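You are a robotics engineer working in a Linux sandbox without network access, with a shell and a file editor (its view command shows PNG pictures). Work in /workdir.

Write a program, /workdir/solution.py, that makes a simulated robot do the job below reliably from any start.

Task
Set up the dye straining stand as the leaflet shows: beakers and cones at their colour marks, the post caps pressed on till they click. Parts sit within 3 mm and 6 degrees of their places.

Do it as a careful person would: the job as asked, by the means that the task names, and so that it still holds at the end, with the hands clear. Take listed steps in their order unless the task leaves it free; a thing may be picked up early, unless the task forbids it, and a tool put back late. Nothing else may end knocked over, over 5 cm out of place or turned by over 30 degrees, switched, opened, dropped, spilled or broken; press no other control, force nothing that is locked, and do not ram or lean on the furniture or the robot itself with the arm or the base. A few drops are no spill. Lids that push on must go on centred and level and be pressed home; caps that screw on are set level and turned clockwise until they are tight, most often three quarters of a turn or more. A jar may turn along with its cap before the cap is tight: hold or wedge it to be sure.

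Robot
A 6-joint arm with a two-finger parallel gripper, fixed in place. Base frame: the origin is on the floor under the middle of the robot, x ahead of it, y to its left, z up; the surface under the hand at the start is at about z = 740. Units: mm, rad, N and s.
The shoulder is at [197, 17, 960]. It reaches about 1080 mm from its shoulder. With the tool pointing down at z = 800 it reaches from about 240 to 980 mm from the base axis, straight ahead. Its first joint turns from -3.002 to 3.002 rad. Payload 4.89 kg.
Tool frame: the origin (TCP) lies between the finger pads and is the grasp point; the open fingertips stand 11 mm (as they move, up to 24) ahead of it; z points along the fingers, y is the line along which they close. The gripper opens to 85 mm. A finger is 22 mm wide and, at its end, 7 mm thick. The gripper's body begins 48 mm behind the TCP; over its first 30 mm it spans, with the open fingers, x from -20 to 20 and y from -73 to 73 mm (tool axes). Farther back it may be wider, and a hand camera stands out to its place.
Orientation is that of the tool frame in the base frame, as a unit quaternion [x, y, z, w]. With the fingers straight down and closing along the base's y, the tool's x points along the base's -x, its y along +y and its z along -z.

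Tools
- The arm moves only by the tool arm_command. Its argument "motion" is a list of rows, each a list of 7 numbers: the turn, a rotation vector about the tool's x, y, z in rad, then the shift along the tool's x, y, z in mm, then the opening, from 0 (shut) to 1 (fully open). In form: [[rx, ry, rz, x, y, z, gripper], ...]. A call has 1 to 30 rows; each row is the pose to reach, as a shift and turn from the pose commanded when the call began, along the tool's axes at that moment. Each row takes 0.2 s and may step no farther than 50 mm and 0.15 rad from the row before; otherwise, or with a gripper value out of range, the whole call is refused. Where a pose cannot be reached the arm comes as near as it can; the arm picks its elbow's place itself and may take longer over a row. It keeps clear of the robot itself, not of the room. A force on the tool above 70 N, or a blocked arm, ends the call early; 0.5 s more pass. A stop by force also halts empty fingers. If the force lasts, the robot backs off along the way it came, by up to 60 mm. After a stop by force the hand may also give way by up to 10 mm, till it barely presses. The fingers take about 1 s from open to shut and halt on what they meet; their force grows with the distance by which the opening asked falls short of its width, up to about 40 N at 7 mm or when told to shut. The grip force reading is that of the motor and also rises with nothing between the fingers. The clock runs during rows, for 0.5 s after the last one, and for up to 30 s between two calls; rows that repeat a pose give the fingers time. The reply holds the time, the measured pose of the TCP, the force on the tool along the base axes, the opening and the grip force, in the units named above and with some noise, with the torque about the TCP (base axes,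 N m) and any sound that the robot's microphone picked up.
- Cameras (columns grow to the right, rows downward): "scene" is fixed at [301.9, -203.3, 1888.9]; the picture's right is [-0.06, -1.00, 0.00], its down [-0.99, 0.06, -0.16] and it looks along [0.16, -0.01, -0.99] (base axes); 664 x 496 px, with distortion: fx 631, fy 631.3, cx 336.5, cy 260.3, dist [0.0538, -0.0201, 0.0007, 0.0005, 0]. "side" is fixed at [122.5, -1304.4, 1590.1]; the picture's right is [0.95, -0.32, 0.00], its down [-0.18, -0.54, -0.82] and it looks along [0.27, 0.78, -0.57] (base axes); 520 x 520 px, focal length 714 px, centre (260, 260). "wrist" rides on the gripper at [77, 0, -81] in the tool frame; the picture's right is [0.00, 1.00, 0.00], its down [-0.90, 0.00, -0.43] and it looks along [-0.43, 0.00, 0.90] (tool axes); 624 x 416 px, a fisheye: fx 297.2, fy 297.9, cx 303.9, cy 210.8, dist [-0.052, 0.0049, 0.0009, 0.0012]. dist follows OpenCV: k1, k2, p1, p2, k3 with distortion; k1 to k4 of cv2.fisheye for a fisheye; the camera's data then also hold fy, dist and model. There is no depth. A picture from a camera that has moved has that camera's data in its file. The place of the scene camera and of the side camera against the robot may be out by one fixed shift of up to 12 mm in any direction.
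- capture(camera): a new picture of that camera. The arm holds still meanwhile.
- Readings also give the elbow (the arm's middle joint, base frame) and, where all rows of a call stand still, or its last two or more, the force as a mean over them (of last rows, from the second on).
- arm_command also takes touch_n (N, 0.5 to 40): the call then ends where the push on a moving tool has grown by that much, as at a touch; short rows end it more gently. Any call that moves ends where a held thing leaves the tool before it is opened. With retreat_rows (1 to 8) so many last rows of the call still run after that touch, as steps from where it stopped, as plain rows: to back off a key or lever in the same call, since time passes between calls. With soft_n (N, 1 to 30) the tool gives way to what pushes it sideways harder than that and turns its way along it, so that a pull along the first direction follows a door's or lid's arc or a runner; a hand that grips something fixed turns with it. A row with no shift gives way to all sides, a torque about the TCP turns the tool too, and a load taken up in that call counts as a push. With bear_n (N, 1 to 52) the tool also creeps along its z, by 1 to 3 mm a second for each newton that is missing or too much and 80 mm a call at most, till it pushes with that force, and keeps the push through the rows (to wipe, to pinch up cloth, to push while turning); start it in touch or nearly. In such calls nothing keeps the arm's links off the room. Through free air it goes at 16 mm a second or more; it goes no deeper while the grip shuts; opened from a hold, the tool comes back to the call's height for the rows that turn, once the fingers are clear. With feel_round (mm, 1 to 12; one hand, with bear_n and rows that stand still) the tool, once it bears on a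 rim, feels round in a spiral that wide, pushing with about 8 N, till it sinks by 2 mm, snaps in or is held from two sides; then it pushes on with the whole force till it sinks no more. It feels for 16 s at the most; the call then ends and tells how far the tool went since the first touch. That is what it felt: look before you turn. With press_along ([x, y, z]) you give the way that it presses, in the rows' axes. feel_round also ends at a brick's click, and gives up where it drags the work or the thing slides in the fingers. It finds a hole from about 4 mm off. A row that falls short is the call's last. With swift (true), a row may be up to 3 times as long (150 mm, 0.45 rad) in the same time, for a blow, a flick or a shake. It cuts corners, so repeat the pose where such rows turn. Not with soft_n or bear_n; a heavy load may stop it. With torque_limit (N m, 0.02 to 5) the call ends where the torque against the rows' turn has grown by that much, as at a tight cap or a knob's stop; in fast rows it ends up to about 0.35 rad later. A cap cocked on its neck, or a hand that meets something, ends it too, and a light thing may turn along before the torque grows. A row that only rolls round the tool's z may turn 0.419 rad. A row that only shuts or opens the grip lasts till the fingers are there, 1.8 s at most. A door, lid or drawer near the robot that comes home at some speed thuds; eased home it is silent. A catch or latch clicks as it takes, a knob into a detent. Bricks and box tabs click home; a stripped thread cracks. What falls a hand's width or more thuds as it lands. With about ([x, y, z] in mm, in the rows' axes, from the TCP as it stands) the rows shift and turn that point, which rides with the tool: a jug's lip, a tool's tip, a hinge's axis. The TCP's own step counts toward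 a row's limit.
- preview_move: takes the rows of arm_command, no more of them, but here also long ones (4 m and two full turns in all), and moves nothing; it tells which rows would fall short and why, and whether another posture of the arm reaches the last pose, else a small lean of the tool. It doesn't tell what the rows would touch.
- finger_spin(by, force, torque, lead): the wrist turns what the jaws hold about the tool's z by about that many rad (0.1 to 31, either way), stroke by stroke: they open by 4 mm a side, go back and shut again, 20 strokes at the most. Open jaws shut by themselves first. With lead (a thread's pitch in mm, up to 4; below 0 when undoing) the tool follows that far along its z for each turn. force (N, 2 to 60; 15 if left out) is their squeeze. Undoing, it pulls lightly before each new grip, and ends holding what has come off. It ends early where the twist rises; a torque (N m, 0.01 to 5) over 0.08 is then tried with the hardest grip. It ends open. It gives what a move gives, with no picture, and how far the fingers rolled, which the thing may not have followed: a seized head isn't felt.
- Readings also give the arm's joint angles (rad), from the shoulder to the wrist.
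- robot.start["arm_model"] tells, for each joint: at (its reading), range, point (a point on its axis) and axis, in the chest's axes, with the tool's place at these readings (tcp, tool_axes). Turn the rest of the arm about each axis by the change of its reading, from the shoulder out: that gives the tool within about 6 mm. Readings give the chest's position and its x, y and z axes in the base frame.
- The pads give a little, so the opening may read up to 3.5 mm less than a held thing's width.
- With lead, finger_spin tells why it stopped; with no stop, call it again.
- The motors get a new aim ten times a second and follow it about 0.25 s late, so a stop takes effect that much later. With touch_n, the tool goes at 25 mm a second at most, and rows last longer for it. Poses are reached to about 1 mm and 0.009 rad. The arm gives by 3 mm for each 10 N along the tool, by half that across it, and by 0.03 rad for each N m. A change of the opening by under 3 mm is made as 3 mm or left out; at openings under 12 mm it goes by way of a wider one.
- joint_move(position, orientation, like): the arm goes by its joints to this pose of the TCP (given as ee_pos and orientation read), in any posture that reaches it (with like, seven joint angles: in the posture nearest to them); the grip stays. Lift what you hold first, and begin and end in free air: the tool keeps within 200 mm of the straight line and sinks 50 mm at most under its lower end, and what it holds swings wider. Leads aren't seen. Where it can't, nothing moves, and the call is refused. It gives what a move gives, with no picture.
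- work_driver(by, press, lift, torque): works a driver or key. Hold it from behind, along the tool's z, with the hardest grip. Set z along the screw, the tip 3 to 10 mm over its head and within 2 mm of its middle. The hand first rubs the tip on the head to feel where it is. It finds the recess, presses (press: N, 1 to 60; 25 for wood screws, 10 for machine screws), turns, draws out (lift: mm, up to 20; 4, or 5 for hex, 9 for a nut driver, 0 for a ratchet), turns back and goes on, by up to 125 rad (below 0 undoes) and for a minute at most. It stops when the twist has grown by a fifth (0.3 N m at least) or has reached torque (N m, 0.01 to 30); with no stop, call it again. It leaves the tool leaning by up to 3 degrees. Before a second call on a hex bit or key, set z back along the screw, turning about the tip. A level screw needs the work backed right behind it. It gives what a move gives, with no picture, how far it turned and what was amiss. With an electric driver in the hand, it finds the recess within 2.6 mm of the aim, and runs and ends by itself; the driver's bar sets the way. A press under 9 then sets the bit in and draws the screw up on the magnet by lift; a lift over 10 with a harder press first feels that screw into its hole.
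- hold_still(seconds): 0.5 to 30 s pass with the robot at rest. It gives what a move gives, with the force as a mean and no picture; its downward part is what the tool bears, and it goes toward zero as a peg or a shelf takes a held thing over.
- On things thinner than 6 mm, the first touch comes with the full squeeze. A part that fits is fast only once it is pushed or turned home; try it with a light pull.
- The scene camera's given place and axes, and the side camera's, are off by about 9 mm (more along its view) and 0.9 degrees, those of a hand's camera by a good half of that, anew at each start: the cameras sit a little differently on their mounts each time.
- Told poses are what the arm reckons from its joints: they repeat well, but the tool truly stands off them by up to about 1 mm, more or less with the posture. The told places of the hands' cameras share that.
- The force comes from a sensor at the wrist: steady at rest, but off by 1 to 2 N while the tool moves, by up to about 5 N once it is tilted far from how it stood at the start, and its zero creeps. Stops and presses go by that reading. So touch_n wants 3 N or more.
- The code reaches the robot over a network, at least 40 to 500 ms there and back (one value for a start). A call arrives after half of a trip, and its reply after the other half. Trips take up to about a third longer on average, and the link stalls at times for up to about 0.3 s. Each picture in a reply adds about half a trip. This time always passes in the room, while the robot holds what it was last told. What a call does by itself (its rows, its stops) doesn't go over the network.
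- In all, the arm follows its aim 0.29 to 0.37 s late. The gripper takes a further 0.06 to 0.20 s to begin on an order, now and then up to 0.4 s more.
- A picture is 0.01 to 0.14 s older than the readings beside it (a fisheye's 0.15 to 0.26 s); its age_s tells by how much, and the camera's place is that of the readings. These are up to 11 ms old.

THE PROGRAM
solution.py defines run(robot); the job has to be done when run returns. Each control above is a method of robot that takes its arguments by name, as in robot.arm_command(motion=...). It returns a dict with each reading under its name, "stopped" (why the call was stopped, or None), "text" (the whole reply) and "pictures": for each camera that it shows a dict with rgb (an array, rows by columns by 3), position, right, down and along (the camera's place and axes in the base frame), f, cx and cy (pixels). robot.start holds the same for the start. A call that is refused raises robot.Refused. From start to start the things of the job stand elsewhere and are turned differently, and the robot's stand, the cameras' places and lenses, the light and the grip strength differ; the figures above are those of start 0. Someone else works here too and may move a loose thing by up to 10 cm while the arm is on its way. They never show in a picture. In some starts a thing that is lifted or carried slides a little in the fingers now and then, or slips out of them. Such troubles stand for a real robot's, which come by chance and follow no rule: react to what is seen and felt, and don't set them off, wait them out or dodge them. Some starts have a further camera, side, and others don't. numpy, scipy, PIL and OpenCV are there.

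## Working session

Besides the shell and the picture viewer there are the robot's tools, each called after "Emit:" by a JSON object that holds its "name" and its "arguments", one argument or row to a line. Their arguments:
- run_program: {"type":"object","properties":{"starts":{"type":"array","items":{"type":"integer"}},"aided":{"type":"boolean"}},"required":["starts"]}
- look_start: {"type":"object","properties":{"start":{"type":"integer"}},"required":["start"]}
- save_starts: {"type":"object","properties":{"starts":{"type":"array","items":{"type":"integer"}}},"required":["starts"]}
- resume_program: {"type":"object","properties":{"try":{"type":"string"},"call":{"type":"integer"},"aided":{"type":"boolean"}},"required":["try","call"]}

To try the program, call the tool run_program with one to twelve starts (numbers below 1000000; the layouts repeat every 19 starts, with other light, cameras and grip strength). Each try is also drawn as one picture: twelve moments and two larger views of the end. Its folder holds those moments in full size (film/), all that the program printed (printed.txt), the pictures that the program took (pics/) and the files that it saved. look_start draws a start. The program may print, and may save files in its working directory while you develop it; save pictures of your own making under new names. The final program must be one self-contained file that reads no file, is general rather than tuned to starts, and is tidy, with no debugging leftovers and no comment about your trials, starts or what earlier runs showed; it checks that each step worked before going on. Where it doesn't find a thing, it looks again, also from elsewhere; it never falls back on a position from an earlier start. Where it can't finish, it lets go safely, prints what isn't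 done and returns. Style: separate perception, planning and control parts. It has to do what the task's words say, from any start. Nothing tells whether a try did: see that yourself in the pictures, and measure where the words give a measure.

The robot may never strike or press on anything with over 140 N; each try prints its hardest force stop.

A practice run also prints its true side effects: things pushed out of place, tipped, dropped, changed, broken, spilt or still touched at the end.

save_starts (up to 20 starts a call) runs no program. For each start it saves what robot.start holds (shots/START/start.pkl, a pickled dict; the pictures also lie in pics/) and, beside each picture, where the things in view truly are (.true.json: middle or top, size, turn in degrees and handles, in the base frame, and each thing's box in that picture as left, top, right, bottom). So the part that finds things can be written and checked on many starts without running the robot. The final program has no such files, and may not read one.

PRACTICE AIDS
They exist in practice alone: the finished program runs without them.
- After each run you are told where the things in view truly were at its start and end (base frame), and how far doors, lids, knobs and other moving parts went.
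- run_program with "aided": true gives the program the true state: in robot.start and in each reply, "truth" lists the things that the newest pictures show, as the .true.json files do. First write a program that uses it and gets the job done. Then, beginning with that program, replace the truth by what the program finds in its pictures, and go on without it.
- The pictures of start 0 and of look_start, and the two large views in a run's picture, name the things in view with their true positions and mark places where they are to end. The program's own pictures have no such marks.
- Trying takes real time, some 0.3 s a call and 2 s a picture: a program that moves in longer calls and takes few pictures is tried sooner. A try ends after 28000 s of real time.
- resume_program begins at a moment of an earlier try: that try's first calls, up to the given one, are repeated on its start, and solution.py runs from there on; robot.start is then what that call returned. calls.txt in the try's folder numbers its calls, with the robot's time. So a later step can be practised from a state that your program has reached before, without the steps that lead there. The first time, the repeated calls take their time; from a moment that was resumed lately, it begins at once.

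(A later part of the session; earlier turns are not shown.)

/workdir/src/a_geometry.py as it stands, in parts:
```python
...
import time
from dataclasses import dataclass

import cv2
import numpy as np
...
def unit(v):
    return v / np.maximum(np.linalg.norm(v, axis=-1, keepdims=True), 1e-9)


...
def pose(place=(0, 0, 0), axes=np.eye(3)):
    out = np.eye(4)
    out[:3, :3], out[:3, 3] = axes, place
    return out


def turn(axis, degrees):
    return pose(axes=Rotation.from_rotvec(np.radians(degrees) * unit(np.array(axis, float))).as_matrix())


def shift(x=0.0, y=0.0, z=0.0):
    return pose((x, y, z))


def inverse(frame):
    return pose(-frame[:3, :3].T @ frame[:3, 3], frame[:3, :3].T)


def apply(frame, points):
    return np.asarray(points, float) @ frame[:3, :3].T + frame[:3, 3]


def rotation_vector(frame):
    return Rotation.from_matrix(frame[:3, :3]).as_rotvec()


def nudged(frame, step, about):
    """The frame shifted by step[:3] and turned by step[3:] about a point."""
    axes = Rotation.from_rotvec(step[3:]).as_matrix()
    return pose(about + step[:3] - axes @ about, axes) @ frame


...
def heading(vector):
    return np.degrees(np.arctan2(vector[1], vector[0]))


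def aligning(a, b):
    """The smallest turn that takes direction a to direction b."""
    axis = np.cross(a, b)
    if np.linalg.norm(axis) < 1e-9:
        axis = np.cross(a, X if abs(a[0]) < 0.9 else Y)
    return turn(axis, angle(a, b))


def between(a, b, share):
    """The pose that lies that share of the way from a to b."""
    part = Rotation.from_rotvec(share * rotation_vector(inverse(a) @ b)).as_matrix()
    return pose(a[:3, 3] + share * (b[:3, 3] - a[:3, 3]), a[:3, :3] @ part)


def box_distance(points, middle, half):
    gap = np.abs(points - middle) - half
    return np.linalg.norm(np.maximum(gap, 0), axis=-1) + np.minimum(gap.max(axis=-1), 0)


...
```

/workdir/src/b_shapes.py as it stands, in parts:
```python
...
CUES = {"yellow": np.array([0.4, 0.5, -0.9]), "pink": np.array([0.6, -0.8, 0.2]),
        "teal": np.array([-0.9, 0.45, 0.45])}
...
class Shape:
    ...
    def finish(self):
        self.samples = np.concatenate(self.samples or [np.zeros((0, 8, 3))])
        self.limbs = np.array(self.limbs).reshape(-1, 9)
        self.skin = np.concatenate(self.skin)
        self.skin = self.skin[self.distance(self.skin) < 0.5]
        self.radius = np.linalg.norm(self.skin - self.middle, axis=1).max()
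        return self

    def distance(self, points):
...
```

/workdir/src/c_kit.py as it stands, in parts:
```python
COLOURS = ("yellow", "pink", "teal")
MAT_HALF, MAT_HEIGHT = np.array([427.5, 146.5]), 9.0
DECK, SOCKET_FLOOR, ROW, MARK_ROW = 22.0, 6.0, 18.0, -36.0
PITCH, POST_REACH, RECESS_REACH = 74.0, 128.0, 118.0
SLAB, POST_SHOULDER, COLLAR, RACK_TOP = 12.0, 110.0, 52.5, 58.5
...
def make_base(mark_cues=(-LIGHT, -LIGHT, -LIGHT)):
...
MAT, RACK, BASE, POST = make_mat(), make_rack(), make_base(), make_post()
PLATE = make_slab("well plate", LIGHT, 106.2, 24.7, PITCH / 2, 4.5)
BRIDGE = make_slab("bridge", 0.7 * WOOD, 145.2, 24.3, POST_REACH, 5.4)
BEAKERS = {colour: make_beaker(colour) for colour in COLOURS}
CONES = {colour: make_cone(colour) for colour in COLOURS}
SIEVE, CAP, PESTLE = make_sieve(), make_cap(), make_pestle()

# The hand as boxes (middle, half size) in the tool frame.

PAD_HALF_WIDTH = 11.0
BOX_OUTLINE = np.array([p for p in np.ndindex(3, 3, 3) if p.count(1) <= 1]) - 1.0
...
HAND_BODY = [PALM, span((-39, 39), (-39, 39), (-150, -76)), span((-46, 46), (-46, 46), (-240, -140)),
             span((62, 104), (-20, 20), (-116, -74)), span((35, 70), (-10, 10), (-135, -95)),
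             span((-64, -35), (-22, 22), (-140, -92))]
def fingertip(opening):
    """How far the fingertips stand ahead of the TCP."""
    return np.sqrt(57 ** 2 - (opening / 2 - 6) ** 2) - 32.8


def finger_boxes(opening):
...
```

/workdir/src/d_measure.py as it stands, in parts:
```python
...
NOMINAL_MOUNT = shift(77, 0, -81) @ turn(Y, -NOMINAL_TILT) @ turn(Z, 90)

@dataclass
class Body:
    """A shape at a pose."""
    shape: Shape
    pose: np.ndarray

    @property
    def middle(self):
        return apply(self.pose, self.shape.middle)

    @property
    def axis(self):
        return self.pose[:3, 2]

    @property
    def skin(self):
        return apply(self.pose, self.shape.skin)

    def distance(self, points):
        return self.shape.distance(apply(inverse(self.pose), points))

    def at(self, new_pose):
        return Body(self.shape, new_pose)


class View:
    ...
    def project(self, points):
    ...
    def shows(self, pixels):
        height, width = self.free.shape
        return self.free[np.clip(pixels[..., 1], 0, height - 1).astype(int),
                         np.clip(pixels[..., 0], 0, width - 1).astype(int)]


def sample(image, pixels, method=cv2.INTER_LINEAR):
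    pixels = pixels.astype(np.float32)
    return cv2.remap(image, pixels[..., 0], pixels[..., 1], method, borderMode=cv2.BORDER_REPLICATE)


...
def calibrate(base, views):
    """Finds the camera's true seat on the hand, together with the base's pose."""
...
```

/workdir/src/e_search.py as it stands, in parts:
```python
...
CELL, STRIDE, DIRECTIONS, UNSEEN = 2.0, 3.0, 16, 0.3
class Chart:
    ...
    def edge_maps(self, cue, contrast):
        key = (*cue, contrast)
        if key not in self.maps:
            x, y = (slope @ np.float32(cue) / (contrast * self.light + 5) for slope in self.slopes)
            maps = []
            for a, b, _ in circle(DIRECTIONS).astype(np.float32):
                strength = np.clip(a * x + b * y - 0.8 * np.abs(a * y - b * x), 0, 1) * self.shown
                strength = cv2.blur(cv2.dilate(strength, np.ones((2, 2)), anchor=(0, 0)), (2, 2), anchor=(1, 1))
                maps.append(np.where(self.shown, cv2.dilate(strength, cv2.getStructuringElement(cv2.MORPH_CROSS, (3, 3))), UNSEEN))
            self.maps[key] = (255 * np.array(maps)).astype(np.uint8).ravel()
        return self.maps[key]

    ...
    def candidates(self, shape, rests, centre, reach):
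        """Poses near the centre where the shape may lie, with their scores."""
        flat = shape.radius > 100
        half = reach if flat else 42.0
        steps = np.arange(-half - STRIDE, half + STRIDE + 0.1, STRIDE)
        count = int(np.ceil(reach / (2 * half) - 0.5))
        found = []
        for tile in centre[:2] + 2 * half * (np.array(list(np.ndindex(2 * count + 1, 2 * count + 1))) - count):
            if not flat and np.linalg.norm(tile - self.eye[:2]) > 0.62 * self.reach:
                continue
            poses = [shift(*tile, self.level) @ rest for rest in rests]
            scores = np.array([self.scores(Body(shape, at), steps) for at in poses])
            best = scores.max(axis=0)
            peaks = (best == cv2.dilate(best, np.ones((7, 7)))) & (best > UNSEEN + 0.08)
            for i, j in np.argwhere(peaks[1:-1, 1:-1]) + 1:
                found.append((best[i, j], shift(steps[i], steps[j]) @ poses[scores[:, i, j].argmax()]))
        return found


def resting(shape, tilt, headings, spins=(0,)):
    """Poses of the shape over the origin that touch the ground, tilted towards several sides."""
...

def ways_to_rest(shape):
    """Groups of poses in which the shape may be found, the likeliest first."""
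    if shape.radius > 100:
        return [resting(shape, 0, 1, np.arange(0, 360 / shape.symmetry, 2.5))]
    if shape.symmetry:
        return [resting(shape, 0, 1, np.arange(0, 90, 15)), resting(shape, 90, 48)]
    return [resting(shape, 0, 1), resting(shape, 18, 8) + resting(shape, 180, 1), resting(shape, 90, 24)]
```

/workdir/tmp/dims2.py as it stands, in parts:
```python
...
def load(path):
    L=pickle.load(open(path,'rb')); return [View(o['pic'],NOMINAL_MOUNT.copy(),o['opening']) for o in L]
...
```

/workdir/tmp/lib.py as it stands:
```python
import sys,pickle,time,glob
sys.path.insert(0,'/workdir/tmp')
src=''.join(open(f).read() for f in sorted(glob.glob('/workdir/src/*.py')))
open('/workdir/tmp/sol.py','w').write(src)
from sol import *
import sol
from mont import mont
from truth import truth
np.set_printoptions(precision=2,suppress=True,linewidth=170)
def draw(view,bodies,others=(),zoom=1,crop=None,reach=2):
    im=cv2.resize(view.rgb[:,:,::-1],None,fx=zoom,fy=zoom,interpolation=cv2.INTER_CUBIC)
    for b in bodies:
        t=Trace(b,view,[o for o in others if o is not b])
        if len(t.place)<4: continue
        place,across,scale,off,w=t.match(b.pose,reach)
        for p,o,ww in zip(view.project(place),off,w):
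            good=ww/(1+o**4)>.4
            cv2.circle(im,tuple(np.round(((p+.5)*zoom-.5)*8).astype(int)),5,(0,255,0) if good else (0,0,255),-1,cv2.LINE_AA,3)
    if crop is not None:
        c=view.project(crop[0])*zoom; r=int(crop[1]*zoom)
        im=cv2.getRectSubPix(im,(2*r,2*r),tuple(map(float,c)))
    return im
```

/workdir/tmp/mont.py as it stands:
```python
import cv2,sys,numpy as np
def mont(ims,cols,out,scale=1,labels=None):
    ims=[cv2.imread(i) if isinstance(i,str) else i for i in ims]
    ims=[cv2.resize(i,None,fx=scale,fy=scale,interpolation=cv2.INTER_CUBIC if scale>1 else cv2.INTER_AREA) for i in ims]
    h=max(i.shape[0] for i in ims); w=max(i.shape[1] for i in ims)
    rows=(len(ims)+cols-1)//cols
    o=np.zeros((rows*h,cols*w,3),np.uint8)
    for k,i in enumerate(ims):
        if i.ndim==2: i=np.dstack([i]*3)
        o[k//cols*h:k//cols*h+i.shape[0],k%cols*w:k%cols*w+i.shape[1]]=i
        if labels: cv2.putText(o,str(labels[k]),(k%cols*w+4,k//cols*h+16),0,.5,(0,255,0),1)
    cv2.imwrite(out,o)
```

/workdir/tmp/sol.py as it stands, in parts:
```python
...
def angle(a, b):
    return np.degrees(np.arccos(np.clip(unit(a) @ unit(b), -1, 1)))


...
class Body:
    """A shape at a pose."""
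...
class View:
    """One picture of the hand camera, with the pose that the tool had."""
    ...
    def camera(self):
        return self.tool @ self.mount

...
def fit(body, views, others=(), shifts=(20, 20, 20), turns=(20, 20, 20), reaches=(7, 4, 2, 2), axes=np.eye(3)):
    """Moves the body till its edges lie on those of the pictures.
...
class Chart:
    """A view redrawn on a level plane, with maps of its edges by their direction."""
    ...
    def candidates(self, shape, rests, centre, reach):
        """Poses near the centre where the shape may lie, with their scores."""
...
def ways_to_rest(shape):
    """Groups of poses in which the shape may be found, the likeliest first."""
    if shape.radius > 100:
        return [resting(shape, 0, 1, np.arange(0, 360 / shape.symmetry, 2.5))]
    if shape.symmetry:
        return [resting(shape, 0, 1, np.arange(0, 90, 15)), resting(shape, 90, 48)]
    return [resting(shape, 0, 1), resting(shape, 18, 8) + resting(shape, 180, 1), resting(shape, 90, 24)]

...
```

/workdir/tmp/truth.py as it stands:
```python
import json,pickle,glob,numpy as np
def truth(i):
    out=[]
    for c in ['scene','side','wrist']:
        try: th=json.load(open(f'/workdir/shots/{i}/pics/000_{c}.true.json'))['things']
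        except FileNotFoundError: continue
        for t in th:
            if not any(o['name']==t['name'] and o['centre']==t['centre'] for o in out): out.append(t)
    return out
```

```bash
cd /workdir/tmp && sed -i 's/np.array(\[427.5, 146.5\])/np.array([428.0, 147.5])/' ../src/c_kit.py && cat > t4.py <<'E'
from lib import *
C=pickle.load(open('cal6.pkl','rb'))
ORDER=[('bridge',BRIDGE,1),('well plate',PLATE,1)]+[(c+' filter cone',CONES[c],1) for c in COLOURS]+[('mesh sieve',SIEVE,3),('square post',POST,2)]+[(c+' beaker',BEAKERS[c],1) for c in COLOURS]+[('pestle',PESTLE,1),('post cap',CAP,2)]
for s in map(int,sys.argv[1:]):
    L=pickle.load(open(f'/workdir/runs/006_start{s}/log.pkl','rb'))
    m,bp=C[s]
    V=[View(l['pic'],m,l['opening']) for l in L][5:]
    known=[Body(BASE,bp)]
    print('start',s)
    for name,shape,n in ORDER:
        t=time.time()
        T=np.array([t['centre'] for t in truth(s) if t['name']==name])
        opts=[]
        for v in V:
            ch=Chart(v,bp[2,3],known)
            opts+=ch.candidates(shape,ways_to_rest(shape)[0],ch.eye+(70,0,0),210)
        opts.sort(key=lambda c:-c[0]); t1=time.time()-t
        tried=[];res=[]
        for sc,at in opts:
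            if any(np.linalg.norm(at[:3,3]-p)<8 for p in tried): continue
            tried.append(at[:3,3])
            b=Body(shape,at)
            vs=sorted(V,key=lambda v:np.linalg.norm(v.camera[:3,3]-b.middle))[:3]
            f=fit(b,vs,known,shifts=(10,10,6),turns=(4,4,10))
            e=T-f.body.middle; e=e[np.linalg.norm(e,axis=1).argmin()]
            res.append((sc,f,e))
            if len(tried)>=n+3: break
        print(' %-18s %.1fs %.1fs'%(name,t1,time.time()-t),' | '.join('%.2f %.2f e%.0f t%.0f'%(sc,f.support,np.linalg.norm(e),angle(f.body.axis,Z)) for sc,f,e in res))
        k=0
        for sc,f,e in sorted(res,key=lambda r:-r[1].support):
            if k<n and all(np.linalg.norm(f.body.middle-o.middle)>15 for o in known): known.append(f.body); k+=1
    mont([draw(v,known,known,1.3) for v in V],2,f'd{s}.png')
E
python3 t4.py 0 10 & python3 t4.py 8 14 > o.txt; wait; cat o.txt
```

```text
start 0
 bridge             1.7s 1.9s 0.95 0.98 e1 t0 | 0.64 0.74 e407 t0 | 0.62 0.62 e74 t0 | 0.59 0.61 e74 t0
 well plate         1.2s 1.3s 0.96 0.99 e0 t0 | 0.63 0.68 e74 t0 | 0.60 0.60 e74 t0 | 0.56 0.44 e57 t1
 yellow filter cone 0.2s 0.3s 0.76 0.82 e2 t1
 pink filter cone   0.2s 0.3s 0.60 0.85 e1 t1
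 teal filter cone   0.2s 0.3s 0.75 0.84 e1 t1 | 0.42 0.20 e771 t5
 mesh sieve         0.2s 0.3s 0.96 0.95 e1 t0 | 0.96 0.97 e1 t1 | 0.96 0.95 e2 t1 | 0.68 0.28 e401 t5 | 0.52 0.24 e504 t2 | 0.50 0.28 e393 t5
 square post        1.1s 1.3s 0.80 0.83 e2 t0 | 0.79 0.82 e2 t1 | 0.69 0.29 e101 t3 | 0.61 0.14 e616 t5 | 0.57 0.14 e537 t1
 yellow beaker      0.2s 0.2s 0.82 0.85 e1 t1 | 0.49 0.17 e157 t2
 pink beaker        0.2s 0.2s 0.60 0.78 e1 t1 | 0.43 0.06 e46 t1
 teal beaker        0.2s 0.2s 0.76 0.60 e4 t11
 pestle             0.3s 0.4s 0.96 0.96 e1 t0 | 0.91 0.35 e571 t2 | 0.60 0.25 e356 t3 | 0.58 0.14 e511 t1
 post cap           0.3s 0.4s 0.92 0.90 e99 t1 | 0.90 0.86 e0 t1 | 0.69 0.37 e209 t1 | 0.58 0.21 e283 t4 | 0.58 0.20 e90 t2
start 10
 bridge             1.7s 1.9s 0.82 0.95 e2 t14 | 0.68 0.72 e293 t1 | 0.60 0.61 e366 t1 | 0.58 0.31 e74 t6
 well plate         1.4s 1.6s 0.96 0.95 e1 t1 | 0.62 0.61 e74 t1 | 0.61 0.63 e73 t1 | 0.57 0.40 e58 t1
 yellow filter cone 0.3s 0.3s 0.64 0.61 e1 t1
 pink filter cone   0.3s 0.3s 0.44 0.64 e3 t3
 teal filter cone   0.3s 0.3s 0.69 0.62 e3 t1
 mesh sieve         0.3s 0.4s 0.96 0.83 e3 t1 | 0.95 0.85 e1 t1 | 0.77 0.79 e2 t1 | 0.51 0.26 e524 t3 | 0.48 0.25 e514 t4 | 0.47 0.33 e642 t7
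 square post        1.3s 1.5s 0.76 0.72 e1 t0 | 0.75 0.74 e1 t0 | 0.64 0.20 e166 t2 | 0.61 0.19 e178 t2 | 0.56 0.35 e424 t2
 yellow beaker      0.2s 0.3s 0.78 0.74 e1 t1
 pink beaker        0.3s 0.3s 0.67 0.77 e2 t1
 teal beaker        0.2s 0.3s 0.54 0.73 e1 t0 | 0.45 0.17 e753 t1 | 0.38 0.16 e232 t2
 pestle             0.3s 0.5s 0.90 0.32 e526 t2 | 0.88 0.81 e1 t0 | 0.62 0.17 e462 t2 | 0.54 0.21 e370 t2
 post cap           0.3s 0.4s 0.91 0.75 e1 t2 | 0.88 0.83 e94 t3 | 0.63 0.30 e183 t1 | 0.58 0.14 e277 t1 | 0.51 0.38 e246 t0
start 8
 bridge             1.7s 1.9s 0.95 0.98 e1 t0 | 0.65 0.73 e375 t1 | 0.61 0.62 e74 t0 | 0.60 0.63 e449 t1
 well plate         1.2s 1.3s 0.96 0.99 e1 t0 | 0.59 0.60 e74 t0 | 0.57 0.66 e74 t0 | 0.51 0.43 e57 t1
 yellow filter cone 0.2s 0.3s 0.75 0.75 e1 t0 | 0.38 0.19 e687 t10
 pink filter cone   0.2s 0.3s 0.58 0.80 e1 t1
 teal filter cone   0.2s 0.3s 0.70 0.77 e1 t1
 mesh sieve         0.2s 0.4s 0.96 0.92 e1 t1 | 0.96 0.94 e1 t1 | 0.96 0.94 e1 t1 | 0.69 0.29 e581 t3 | 0.62 0.30 e460 t5 | 0.58 0.27 e537 t2
 square post        1.1s 1.3s 0.87 0.87 e1 t0 | 0.80 0.80 e2 t0 | 0.63 0.37 e43 t3 | 0.58 0.22 e134 t3 | 0.58 0.23 e474 t2
 yellow beaker      0.2s 0.2s 0.84 0.84 e1 t1
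 pink beaker        0.2s 0.2s 0.68 0.81 e1 t1
 teal beaker        0.2s 0.2s 
 pestle             0.3s 0.4s 0.95 0.95 e1 t0 | 0.90 0.29 e621 t2 | 0.60 0.26 e363 t1 | 0.57 0.17 e511 t6
 post cap           0.3s 0.4s 0.91 0.43 e13 t1 | 0.90 0.90 e197 t3 | 0.60 0.25 e269 t3 | 0.58 0.35 e266 t1 | 0.57 0.21 e206 t2
start 14
 bridge             1.7s 1.9s 0.95 0.98 e2 t0 | 0.70 0.69 e330 t1 | 0.64 0.62 e74 t1 | 0.63 0.62 e74 t0
 well plate         1.4s 1.6s 0.96 0.94 e1 t0 | 0.62 0.59 e75 t1 | 0.61 0.60 e73 t1 | 0.48 0.32 e148 t1
 yellow filter cone 0.3s 0.4s 0.72 0.72 e2 t1
 pink filter cone   0.3s 0.3s 0.46 0.74 e1 t2
 teal filter cone   0.3s 0.3s 0.72 0.77 e3 t1
 mesh sieve         0.3s 0.4s 0.96 0.89 e3 t2 | 0.96 0.92 e2 t1 | 0.96 0.93 e2 t1 | 0.69 0.31 e617 t4 | 0.59 0.29 e434 t5 | 0.57 0.25 e522 t4
 square post        1.4s 1.5s 0.76 0.76 e2 t1 | 0.76 0.77 e2 t1 | 0.66 0.35 e80 t4 | 0.59 0.24 e314 t2 | 0.58 0.10 e538 t3
 yellow beaker      0.3s 0.3s 0.77 0.77 e2 t0
 pink beaker        0.3s 0.3s 0.54 0.75 e1 t1
 teal beaker        0.3s 0.3s 
 pestle             0.4s 0.5s 0.90 0.94 e1 t1 | 0.70 0.29 e556 t5 | 0.63 0.94 e1 t1 | 0.60 0.21 e479 t4
 post cap           0.3s 0.4s 0.89 0.82 e2 t0 | 0.88 0.87 e75 t1 | 0.69 0.15 e119 t4 | 0.64 0.22 e241 t2 | 0.62 0.15 e93 t3
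```

View /workdir/tmp/d10.png

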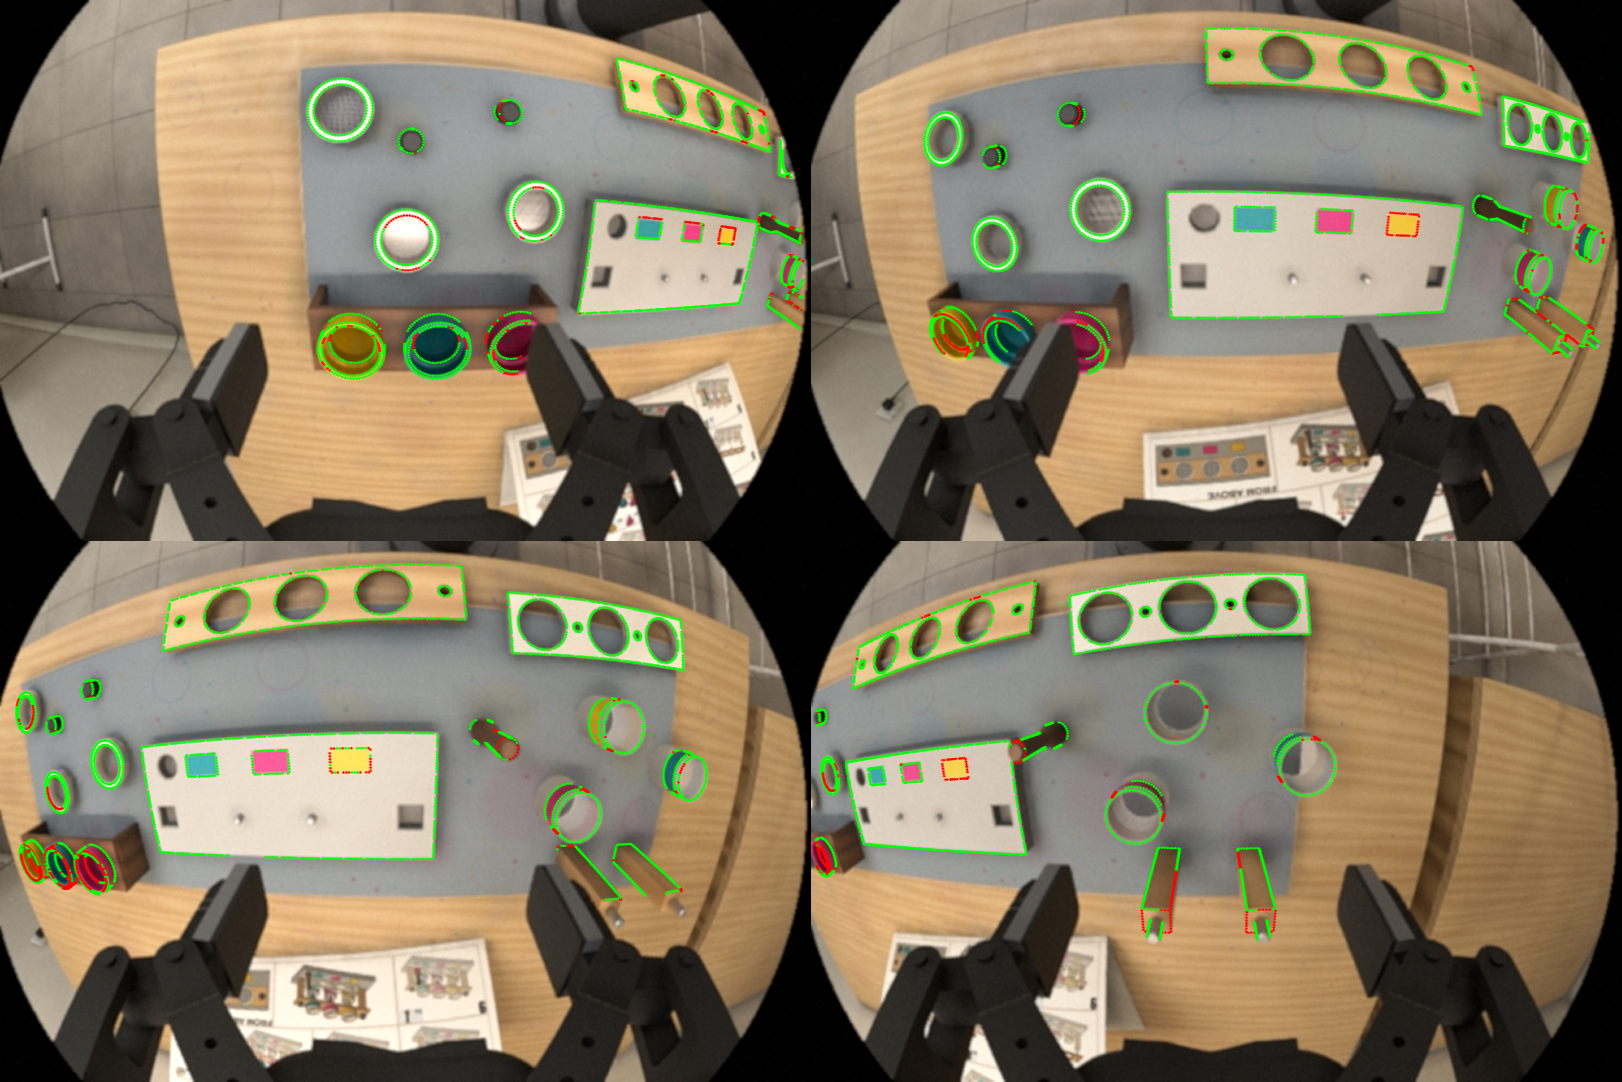

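```bash
cd /workdir/tmp && python3 -c "
import pickle
d=pickle.load(open('/workdir/shots/0/start.pkl','rb'))
print({k:v for k,v in d.items() if k not in('pictures','truth','text','arm_model')})
import json;print(json.dumps(d['arm_model'],default=lambda o:o.tolist()))
L=pickle.load(open('/workdir/runs/006_start0/log.pkl','rb'))
print({k:v for k,v in L[3]['reading'].items() if k not in('truth',)})
print({k:v for k,v in L[3]['pic'].items() if k not in('rgb',)})
for i in range(1,19):
    d=pickle.load(open(f'/workdir/shots/{i}/start.pkl','rb')); print(d['ee_pos'],d['chest position'],end=' | ')
"
```

```text
{'stopped': None, 'time': 0.0, 'ee_pos': [263.4, -545.4, 1062.3], 'orientation': [-0.001, 1.0, -0.001, 0.0], 'force': [0.0, 0.0, 0.0], 'moment': [0.0, 0.0, 0.0], 'opening': 85.3, 'grasp_force': 0.0, 'joint angles': [-1.447, 0.192, 0.0, 1.567, 1.759, 1.571, -1.447], 'elbow': [77.2, -79.1, 1376.9], 'chest position': [0.2, 0.1, 959.9], 'chest axes': [[1.0, 0.0004, 0.0], [-0.0004, 1.0, 0.0], [0.0, 0.0, 1.0]]}
{"at": [-1.44653, 0.19146, 0.0, 1.56643, 1.75964, 1.57062, -1.4474], "range": [[-2.96706, 2.96706], [-1.65806, 1.95477], [0.0, 0.0], [0.03491, 2.86234], [-1.15192, 4.76475], [-2.96706, 2.96706], [-3.05433, 3.05433]], "point": [[60.0, 0.0, 0.0], [196.9, 17.1, 0.0], [196.9, 17.1, 0.0], [77.0, -79.4, 417.2], [124.7, -461.6, 344.3], [250.7, -445.9, 344.3], [263.1, -545.3, 244.4]], "axis": [[0.0, 0.0, 1.0], [0.9923, 0.1239, 0.0], [0.0, 0.0, 0.0], [0.9923, 0.1239, 0.0], [-0.9923, -0.1239, 0.0], [-0.1239, 0.9923, -0.0016], [0.0003, -0.0015, -1.0]], "slides": [false, false, false, false, false, false, false], "tcp": [263.2, -545.5, 102.4], "tool_axes": [[-1.0, -0.0008, -0.0003], [-0.0008, 1.0, -0.0015], [0.0003, -0.0015, -1.0]]}
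{'stopped': None, 'text': "time: 12.5\nee_pos: [483.2, -240.3, 920.5]\norientation: [-0.641, 0.767, 0.001, -0.001]\nforce: [0.4, 0.0, -0.1]\nmoment: [0.02, 0.08, -0.04]\nopening: 85.3\ngrasp_force: 0.1\njoint angles: [-0.794, 0.103, 0.0, 2.063, 2.166, 1.573, -2.187]\nelbow: [96.0, -25.9, 1383.0]\njoints allow a turn about the tool's z of: [5.236, -0.873]\nchest position: [0.2, 0.1, 959.9]\nchest axes: [[1.0, 0.0, 0.0], [0.0, 1.0, 0.0], [0.0, 0.0, 1.0]]", 'time': 12.5, 'ee_pos': [483.2, -240.3, 920.5], 'orientation': [-0.641, 0.767, 0.001, -0.001], 'force': [0.4, 0.0, -0.1], 'moment': [0.02, 0.08, -0.04], 'opening': 85.3, 'grasp_force': 0.1, 'joint angles': [-0.794, 0.103, 0.0, 2.063, 2.166, 1.573, -2.187], 'elbow': [96.0, -25.9, 1383.0], "joints allow a turn about the tool's z of": [5.236, -0.873], 'chest position': [0.2, 0.1, 959.9], 'chest axes': [[1.0, 0.0, 0.0], [0.0, 1.0, 0.0], [0.0, 0.0, 1.0]], 'pictures': {}}
{'position': array([ 470.3, -315.5, 1001.3]), 'right': array([-0.9841,  0.178 ,  0.0028]), 'down': array([0.1619, 0.888 , 0.4305]), 'along': array([ 0.0742,  0.4241, -0.9026]), 'f': 297.2, 'cx': 303.9, 'cy': 210.8, 'fy': 297.9, 'dist': array([-0.052 ,  0.0049,  0.0009,  0.0012]), 'model': 'fisheye', 'age_s': 0.194}
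[510.6, -59.3, 990.7] [0.1, -0.0, 960.0] | [513.6, -130.8, 1085.7] [-0.1, 0.1, 960.0] | [555.2, -204.7, 1027.0] [-0.0, 0.0, 960.0] | [488.5, -262.5, 1006.7] [0.1, 0.0, 960.0] | [414.7, -411.3, 1100.3] [-0.0, -0.1, 959.9] | [560.2, 10.9, 1068.5] [0.1, 0.0, 959.8] | [157.0, -433.1, 1029.7] [-0.3, -0.2, 959.9] | [35.3, -548.6, 1056.5] [0.1, -0.1, 960.0] | [503.2, -42.0, 1017.0] [0.0, -0.1, 960.1] | [402.0, -474.1, 1045.2] [0.0, -0.1, 960.1] | [446.6, -180.9, 1015.9] [-0.0, 0.0, 959.8] | [277.7, -390.3, 996.4] [-0.1, 0.1, 959.9] | [418.9, -126.7, 1007.3] [0.1, 0.2, 959.9] | [556.2, -163.5, 1073.7] [0.2, -0.0, 959.8] | [618.6, -65.9, 1027.4] [0.1, 0.0, 959.8] | [532.0, -159.2, 1087.3] [-0.1, -0.0, 960.2] | [381.4, -326.8, 1061.8] [-0.2, 0.1, 960.0] | [324.1, -526.9, 1037.8] [-0.1, 0.1, 960.0] | 
```

```bash
cd /workdir && python3 - <<'E'
s=open('src/e_search.py').read()
s=s.replace('''                strength = cv2.blur(cv2.dilate(strength, np.ones((2, 2)), anchor=(0, 0)), (2, 2), anchor=(1, 1))
                maps.append(np.where(self.shown, cv2.dilate(strength, cv2.getStructuringElement(cv2.MORPH_CROSS, (3, 3))), UNSEEN))
''','''                strength = cv2.blur(cv2.dilate(strength, np.ones((2, 2)), anchor=(0, 0)), (2, 2), anchor=(1, 1))
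                strength = cv2.dilate(strength, cv2.getStructuringElement(cv2.MORPH_CROSS, (3, 3)))
                maps.append(np.where(self.shown, strength, UNSEEN))
''')
s=s.replace("        flat = shape.radius > 100\n        half = reach if flat else 42.0","        half = reach if shape.flat else 42.0").replace("if not flat and np.linalg","if not shape.flat and np.linalg")
a=s.index('def ways_to_rest')
s=s[:a]+'''def ways_to_rest(shape):
    """Groups of poses in which the shape may be found, the likeliest first."""
    if shape.flat:
        return [resting(shape, 0, 1, np.arange(0, 360 / shape.symmetry, 2.5))]
    if shape.symmetry:
        return [resting(shape, 0, 1, np.arange(0, 90, 15)), resting(shape, 90, 36)]
    upright = resting(shape, 0, 1)
    if shape in CONES.values():
        return [[shift(z=RACK_TOP - COLLAR) @ upright[0]], resting(shape, 180, 1), resting(shape, 65, 24)]
    return [upright + resting(shape, 180, 1), resting(shape, 18, 8), resting(shape, 90, 24)]


def proposals(shape, rests, views, level, known=(), near=None, reach=150):
    """The distinct poses that the views suggest, best first: near a place or below each camera."""
    found = []
    for view in views:
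        centre, extent = (view.tool[:3, 3], 250) if near is None else (near, reach)
        found += Chart(view, level, known).candidates(shape, rests, centre, extent)
    kept = []
    for _, at in sorted(found, key=lambda option: -option[0]):
        body = Body(shape, at)
        if all(np.linalg.norm(body.middle - other.middle) > 8 for other in kept):
            kept.append(body)
    return kept


def nearest_views(body, views, count=3):
    return sorted(views, key=lambda view: np.linalg.norm(view.camera[:3, 3] - body.middle))[:count]


def read_marks(base, views):
    """The colours of the base's marks, in the order of its row."""
    tints = np.zeros((3, 3))
    for view in views:
        for k in range(3):
            pixels = view.project(apply(base.pose, [[(k - 1) * PITCH, v, DECK] for v in (MARK_ROW, MARK_ROW + 26)]))
            if view.shows(pixels).all():
                mark, white = sample(view.image, pixels[None])[0]
                tints[k] += [CUES[colour] @ (mark / white) for colour in COLOURS]
    order = max(permutations(range(3)), key=lambda order: tints[range(3), order].sum())
    return [COLOURS[k] for k in order]
'''
open('src/e_search.py','w').write(s)
s=open('src/b_shapes.py').read()
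s=s.replace('''        self.radius = np.linalg.norm(self.skin - self.middle, axis=1).max()
''','''        self.radius = np.linalg.norm(self.skin - self.middle, axis=1).max()
        self.flat = self.radius > 3 * self.height
''')
open('src/b_shapes.py','w').write(s)
s=open('src/a_geometry.py').read()
s=s.replace('from dataclasses import dataclass\n','from dataclasses import dataclass\nfrom itertools import permutations, product\n')
s=s.replace('''def box_distance(''','''def apart(a, b):
    """The distance (mm) and the angle (degrees) between two poses."""
    return np.linalg.norm(a[:3, 3] - b[:3, 3]), np.degrees(np.linalg.norm(rotation_vector(inverse(a) @ b)))


def box_distance(''')
s=s.replace('''    axes = Rotation.from_rotvec(step[3:]).as_matrix()
    return pose(about + step[:3]''','''    axes = cv2.Rodrigues(np.array(step[3:], float))[0]
    return pose(about + step[:3]''')
open('src/a_geometry.py','w').write(s)

s=open('src/c_kit.py').read()
s=s.replace('''
# The hand as boxes''','''

@dataclass(eq=False)
class Step:
    """One part's place in the stand."""
    name: str
    shape: Shape
    seat: np.ndarray      # the part's pose on the base
    holders: tuple        # the things that take it
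    entry: float          # how far above its seat it first meets them


def leaflet(colours):
    """The leaflet's stages in their order, for the colours of the marks along the row."""
    row = [((k - 1) * PITCH, colour) for k, colour in enumerate(colours)]
    ends = [(-POST_REACH, "first"), (POST_REACH, "second")]
    shoulder = SOCKET_FLOOR + POST_SHOULDER
    cone = shoulder + SLAB - COLLAR
    return [
        [Step("well plate", PLATE, shift(0, ROW, DECK), ("base",), 11)],
        [Step(f"{end} post", POST, shift(x, ROW, SOCKET_FLOOR), ("base",), 16) for x, end in ends],
        [Step(f"{colour} beaker", BEAKERS[colour], shift(x, ROW, DECK), ("well plate",), 12) for x, colour in row],
        [Step("bridge", BRIDGE, shift(0, ROW, shoulder), ("first post", "second post"), 24)],
        [Step(f"{end} cap", CAP, shift(x, ROW, shoulder + SLAB), (f"{end} post",), 12) for x, end in ends],
        [Step(f"{colour} cone", CONES[colour], shift(x, ROW, cone), ("bridge",), 24) for x, colour in row],
        [Step(f"sieve for the {colour} cone", SIEVE, shift(x, ROW, cone + 59), (f"{colour} cone",), 10)
         for x, colour in row],
        [Step("pestle", PESTLE, shift(RECESS_REACH, MARK_ROW, SOCKET_FLOOR), ("base",), 16)]]


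# The hand as boxes''')
open('src/c_kit.py','w').write(s)
s=open('src/d_measure.py').read()
s=s.replace('''    def distance(self, points):
        return self.shape.distance(apply(inverse(self.pose), points))
''','''    @property
    def bottom(self):
        return self.skin[:, 2].min()

    @property
    def top(self):
        return self.skin[:, 2].max()

    def distance(self, points):
        return self.shape.distance(apply(inverse(self.pose), points))

    def near(self, place, reach):
        return np.linalg.norm(self.middle - place) < self.shape.radius + reach
''').replace("@dataclass\nclass Body","@dataclass(eq=False)\nclass Body")
open('src/d_measure.py','w').write(s)
E
cat > src/f_scene.py <<'E'


# ======================================================================================
# Perception: what stands where
# ======================================================================================

SURE, LIKELY, GONE = 0.7, 0.52, 0.3


def convincing(sighting):
    return sighting.count >= 25 and sighting.support >= (0.76 if sighting.body.shape.flat else LIKELY)


def find_base(view, level):
    """The base in one view, on a surface at about that level."""
    for rise in (0, -30, 30, -60, 60):
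        for body in proposals(BASE, ways_to_rest(BASE)[0], [view], level + rise)[:2]:
            sighting = fit(body, [view])
            if sighting.count > 150 and sighting.support > SURE:
                return sighting.body
    return None


def fit_held(held, view, others):
    """Where the held part is. It can slide along the pads and swing about the line between them."""
    axes, pivot = view.tool[:3, :3], apply(view.tool, fingertip(view.opening) * Z - 6 * Z)
    best = None
    for drop, swing in product((0, 6, 12), (0, 10, -10)):
        start = held.at(nudged(held.pose, np.concatenate([-drop * Z, np.radians(swing) * axes[:, 1]]), pivot))
        sighting = fit(start, [view], others, (3, 0.3, 1.5), (0.4, 4, 0.4), (10, 6, 3, 2), axes)
        if best is None or sighting.support > best.support + 0.06:
            best = sighting
        if best.support > SURE:
            break
    return best


class Scene:
    """The bodies on the table by name, and which of them are seated in the stand."""

    def __init__(self, base):
        self.bodies = {"base": base}
        self.seated = {}
        self.level = base.pose[2, 3]
        self.table = self.level - MAT_HEIGHT
        self.mat = None

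    @property
    def base(self):
        return self.bodies["base"]

    def others(self, *names):
        return [body for name, body in self.bodies.items() if name not in names]

    def loose(self, shape=None):
        return [name for name, body in self.bodies.items()
                if name not in (*self.seated, "base", "rack") and shape in (None, body.shape)]

    def ground(self, points, margin=0.0):
        """The height of the mat or the table under each point."""
        if self.mat is None:
            return np.full(np.shape(points)[:-1], self.level)
        on_mat = (np.abs(apply(inverse(self.mat.pose), points)[..., :2]) < MAT_HALF + margin).all(axis=-1)
        return np.where(on_mat, self.level, self.table)

    def find_mat(self, views):
        rests = [shift(z=-MAT_HEIGHT) @ turn(Z, yaw) for yaw in range(180)]
        options = proposals(MAT, rests, views[:1], self.level, near=self.base.middle, reach=150)[:3]
        fits = [fit(body, views, self.others(), (20, 20, 0.01), (0.01, 0.01, 10)) for body in options]
        best = max(fits, key=lambda sighting: sighting.support, default=None)
        if best and best.support > 0.4:
            self.mat = best.body

    def infer_rack(self):
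        """The rack stands under the cones that hang in it."""
        cones = np.array([body.pose[:3, 3] for body in self.others()
                          if body.shape in CONES.values() and angle(body.axis, Z) < 10])
        if len(cones) == 3:
            along = np.linalg.svd(cones[:, :2] - cones[:, :2].mean(axis=0))[2][0]
            self.bodies["rack"] = Body(RACK, shift(*cones.mean(axis=0)[:2], self.level) @ turn(Z, heading(along)))

    def possible(self, body, others):
        """Whether a body could be there: borne by something and inside nothing."""
        gap = min([other.distance(body.skin).min() for other in others
                   if other.near(body.middle, body.shape.radius + 5)], default=99)
        return gap > -4 and body.bottom > self.table - 5 and (gap < 5 or body.bottom < self.level + 10)

    def measure(self, body, views, others):
        """Fits a loose part, and fits it closer where it turns out to rest plainly on the ground."""
        views = nearest_views(body, views)
        sighting = fit(body, views, others, (8, 8, 4), (5, 5, 10))
        if sighting.support < SURE:
            sighting = max(sighting, fit(sighting.body, views, others, (8, 8, 4), (9, 9, 10)), key=lambda s: s.support)
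        body = sighting.body
        rest = min((Z, -Z, unit(body.axis * (1, 1, 0))), key=lambda axis: angle(axis, body.axis))
        if angle(rest, body.axis) < (2 if body.shape.flat else 6):
            body = body.at(nudged(body.pose, np.append(0 * Z, rotation_vector(aligning(body.axis, rest))), body.middle))
            floor = self.ground(body.middle) + (RACK_TOP - COLLAR) * (body.shape in CONES.values() and rest[2] > 0)
            if abs(floor - body.bottom) < 5:
                body = body.at(shift(z=floor - body.bottom) @ body.pose)
                rested = fit(body, views, others, (5, 5, 0.1), (0.03, 0.03, 5), (4, 2, 2))
                if rested.support > sighting.support - 0.08:
                    return rested
        return sighting

    def search(self, shape, views, others, near=None, reach=150, thorough=True):
        """A body of that shape that is none of the others."""
        best = None
        levels = [self.level] + [self.level + DECK + rise for rise in (0, SLAB, 106) if thorough and near is not None]
        for level, rests in product(levels, ways_to_rest(shape)):
            masks = others if level == self.level else ()
            for body in proposals(shape, rests, views, level, masks, near, reach)[:5]:
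                for start in self.either_way_up(body):
                    sighting = self.measure(start, views, others)
                    if convincing(sighting) and self.possible(sighting.body, others):
                        best = max(best or sighting, sighting, key=lambda s: s.support)
            if best and (best.support > SURE or not thorough):
                break
        return best

    @staticmethod
    def either_way_up(body):
        if body.shape not in (CAP, SIEVE):
            return [body]
        return [body, body.at(body.pose @ shift(z=body.shape.height) @ turn(X, 180))]

    def add_parts(self, steps, views):
        """Searches the views for the parts not yet known. Returns the shapes still missing."""
        missing = []
        for shape in (BRIDGE, PLATE, *CONES.values(), SIEVE, POST, *BEAKERS.values(), PESTLE, CAP):
            wanted = sum(step.shape is shape for step in steps)
            while sum(body.shape is shape for body in self.others()) < wanted:
                sighting = self.search(shape, views, self.others(), thorough=False)
                if sighting is None:
                    missing.append(shape)
                    break
                self.add(sighting.body)
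            if "rack" not in self.bodies:
                self.infer_rack()
        return missing

    def add(self, body):
        name = next(name for k in range(99) if (name := f"loose {body.shape.name} {k}") not in self.bodies)
        self.bodies[name] = body
        return name

    def locate(self, name, views, held=()):
        """Measures a loose part again, wherever it has got to nearby. Tells whether it was found."""
        body, others = self.bodies[name], self.others(name) + list(held)
        sightings = [self.measure(start, views, others) for start in self.either_way_up(body)]
        best = max(sightings, key=lambda sighting: sighting.support)
        if best.support < SURE or not convincing(best):
            found = self.search(body.shape, views, others, body.middle, thorough=not convincing(best))
            if found and (found.support > best.support + 0.05 or not convincing(best)):
                best = found
        if convincing(best):
            self.bodies[name] = best.body
        return convincing(best)

    def review(self, view, held=()):
        """Follows the loose parts that the view shows to have left their places."""
        for name in self.loose():
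            body = self.bodies[name]
            if np.linalg.norm(body.middle[:2] - view.tool[:2, 3]) < 230 + body.shape.radius:
                others = self.others(name) + list(held)
                sighting = fit(body, [view], others, (1.5, 1.5, 0.5), (0.3, 0.3, 1), (3, 2))
                if sighting.count > 30 and sighting.support < (LIKELY if body.shape.flat else GONE):
                    found = self.search(body.shape, [view], others, body.middle, thorough=False)
                    if found:
                        self.bodies[name] = found.body

    def fit_stand(self, views, held=()):
        """Measures the base again and takes the seated parts along. Tells whether it was seen in place."""
        others = self.others("base") + list(held)
        sighting = fit(self.base, views, others, (2, 2, 0.3), (0.03, 0.03, 1), (5, 3, 2))
        if sighting.count > 60 and sighting.support < LIKELY:
            options = [body for body in proposals(self.base.shape, ways_to_rest(BASE)[0], views[-1:], self.level,
                                                  near=self.base.middle)[:3]]
            fits = [fit(body, views[-1:], held, (9, 9, 0.3), (0.03, 0.03, 5)) for body in options]
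            sighting = max(fits + [sighting], key=lambda s: s.support)
        if sighting.support < 0.45:
            return sighting.count <= 60
        change = sighting.body.pose @ inverse(self.base.pose)
        for name in ("base", *self.seated):
            self.bodies[name] = self.bodies[name].at(change @ self.bodies[name].pose)
        return True

    def fit_seated(self, name, views, held=()):
        """Measures where a seated part stands within its play."""
        sighting = fit(self.bodies[name], views, self.others(name) + list(held),
                       (0.25, 0.25, 0.05), (0.02, 0.02, 0.3), (3, 2))
        if sighting.support > 0.45:
            self.bodies[name] = sighting.body

    def seat(self, step):
        """Where the part belongs, going by where its holders truly stand."""
        nominal = self.base.pose @ step.seat
        if step.holders == ("base",):
            return nominal
        poses = [self.bodies[name].pose for name in step.holders]
        if self.bodies[step.holders[0]].shape.flat:
            holder = like_pose(self.bodies[step.holders[0]], nominal)
            return holder @ inverse(self.seated[step.holders[0]].seat) @ step.seat
        offsets = [at[:3, 3] - apply(self.base.pose, self.seated[name].seat[:3, 3])
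                   for name, at in zip(step.holders, poses)]
        swing = (offsets[-1] - offsets[0]) @ nominal[:3, 1] / (2 * POST_REACH)
        return pose(np.mean(offsets, axis=0)) @ nominal @ turn(Z, np.degrees(swing))


def like_pose(body, target):
    """Of the poses in which the body looks the same, the one turned most like the target."""
    seen = inverse(body.pose) @ target
    spin = np.degrees(np.arctan2(seen[1, 0] - seen[0, 1], seen[0, 0] + seen[1, 1]))
    if body.shape.symmetry:
        spin = np.round(spin * body.shape.symmetry / 360) * 360 / body.shape.symmetry
    return body.pose @ turn(Z, spin)


def misfit(body, seat):
    """How far a body is from a seat: sideways and upward in mm, and its turn in degrees."""
    offset = apply(inverse(seat), body.middle) - body.shape.middle
    return np.hypot(*offset[:2]), offset[2], apart(like_pose(body, seat), seat)[1]
E
git init -q . 2>/dev/null; mv src/g_arm.py src/h_arm.py; cat > src/g_plan.py <<'E'


# ======================================================================================
# Planning
# ======================================================================================

FULL_OPENING = 85.0
NO_WAY = np.inf


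@dataclass
class Hold:
    """How a shape is taken: its width there, the grip's height on it, and how far the tips reach past that."""
    width: float
    height: float
    depth: float


HOLDS = {PLATE: Hold(58, 6, 3.5), BRIDGE: Hold(58, 6, 3.5), POST: Hold(22, 86, 10), SIEVE: Hold(56.2, 16.5, 4.5),
         CAP: Hold(21.8, 8.5, 5.5), PESTLE: Hold(16, 78, 9),
         **{shape: Hold(48, 44, 10) for shape in BEAKERS.values()},
         **{shape: Hold(56.2, 61, 5.5) for shape in CONES.values()}}


@dataclass
class Plan:
    """A part's way from where it is to a goal, in one grip."""
    grip: np.ndarray      # the tool's pose on the part
    start: np.ndarray     # the part's pose now
    goal: np.ndarray      # its pose when it is let go
    opening: float        # of the fingers as they come and go


class Kinematics:
    """The arm's joints, as the robot describes them."""

    def __init__(self, start):
        model = {key: np.array(value, float) for key, value in start["arm_model"].items()}
        chest = pose(start["chest position"], np.array(start["chest axes"]).T)
        self.live = np.ptp(model["range"], axis=1) > 0
        self.home, self.limits = model["at"][self.live], model["range"][self.live]
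        self.points, self.axes = apply(chest, model["point"][self.live]), unit(model["axis"][self.live]) @ chest[:3, :3].T
        self.tool = chest @ pose(model["tcp"], Rotation.from_matrix(model["tool_axes"].T).as_matrix())

    def chain(self, joints):
        """The joints' places and axes, and the tool's pose."""
        frame, points, axes = np.eye(4), [], []
        for point, axis, change in zip(self.points, self.axes, joints - self.home):
            points.append(apply(frame, point))
            axes.append(frame[:3, :3] @ axis)
            frame = frame @ nudged(np.eye(4), np.append(0 * Z, change * axis), point)
        return np.array(points), np.array(axes), frame @ self.tool

    def solve(self, target):
        """The joint angles for a pose in the arm's usual posture, well within its limits; or None."""
        joints = self.home.copy()
        joints[0] += np.radians(heading(target[:3, 3] - self.points[0]) - heading(self.tool[:3, 3] - self.points[0]))
        joints[5] += joints[0] - self.home[0] + np.radians(heading(self.tool[:3, 1]) - heading(target[:3, 1]))
        for _ in range(30):
            points, axes, tool = self.chain(joints)
            error = np.append((target - tool)[:3, 3] / 300, rotation_vector(target @ inverse(tool)))
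            if np.linalg.norm(error) < 2e-3:
                joints[5] = (joints[5] + np.pi) % (2 * np.pi) - np.pi
                spare = np.minimum(joints - self.limits[:, 0], self.limits[:, 1] - joints)
                return joints if (spare > (0.1, 0.1, 0.06, 0.1, 0.1, 0.17)).all() and joints[2] > 0.25 else None
            rates = np.vstack([np.cross(axes, tool[:3, 3] - points).T / 300, axes.T])
            change = rates.T @ np.linalg.solve(rates @ rates.T + 1e-3 * np.eye(6), error)
            joints += change / max(1, np.abs(change).max() / 0.5)
            joints[:5] = np.clip(joints[:5], *self.limits[:5].T)
        return None

    def links(self, joints):
        """Points along the forearm and the wrist."""
        points = self.chain(joints)[0][2:]
        return np.linspace(points[:-1], points[1:], 6).reshape(-1, 3)


class Hand:
    """The room that the hand takes at some openings."""

    def __init__(self, *openings):
        boxes = HAND_BODY + [box for opening in openings for box in finger_boxes(opening)]
        self.middles, self.halves = (np.array(part, np.float32) for part in zip(*boxes))
        self.outline = (self.middles[:, None] + self.halves[:, None] * BOX_OUTLINE).reshape(-1, 3)

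    def gap(self, tool, points):
        """The least distance to the points, if it is under 25 mm."""
        points = apply(inverse(tool), points).astype(np.float32)
        least = 25.0
        for middle, half in zip(self.middles, self.halves):
            close = points[np.abs(points[:, 2] - middle[2]) < half[2] + least]
            if len(close):
                least = min(least, box_distance(close, middle, half).min())
        return least


def pointing_down(x, y, z, yaw=0.0, pitch=0.0):
    return shift(x, y, z) @ turn(Z, yaw) @ turn(Y, 180 + pitch)


def lean(tool):
    return angle(tool[:3, 2], -Z)


def backed_off(tool, body):
    """The pose back along the tool's axis where the fingers are well above the body."""
    tip = apply(tool, fingertip(20) * Z)[2]
    return tool @ shift(z=-max(body.top + 28 - tip, 55) / max(-tool[2, 2], 0.75))


def spun_poses(body):
    """The poses in which the body looks the same; for a round one, 24 with some y axes level."""
    at, count = body.pose, body.shape.symmetry or 24
    if not body.shape.symmetry:
        slope = at[2, :2] if 3 < angle(body.axis, Z) < 177 else at[0, :2]
        at = at @ turn(Z, heading(slope))
    return [at @ turn(Z, 360 * k / count) for k in range(count)]


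class Planner:
    """Chooses grips and ways that the arm can reach and that keep the hand off everything else."""

    def __init__(self, kinematics, scene):
        self.kinematics, self.scene = kinematics, scene

    def ground_gap(self, tool, hand):
        points = apply(tool, hand.outline)
        return (points[:, 2] - self.scene.ground(points, margin=4)).min()

    def leaflet_cost(self, points):
        """The leaflet leans back behind the mat, and the hand had better stay in front of it."""
        mat = self.scene.mat
        if mat is None:
            return 0.0
        local = apply(inverse(mat.pose), points)
        behind = local[:, 1] * np.sign(mat.pose[0, 1]) - MAT_HALF[1] - 0.4 * local[:, 2]
        return 0.5 * np.max(behind * (np.abs(local[:, 0]) < 330) * (local[:, 2] < 260), initial=0)

    def cost(self, tool, body, hand, others, bound=NO_WAY):
        """What speaks against the hand coming to this pose on the body and leaving it again."""
        cost = 0.25 * lean(tool) + self.leaflet_cost(apply(tool, hand.outline))
        if cost >= bound or self.ground_gap(tool, hand) < 1.2:
            return NO_WAY
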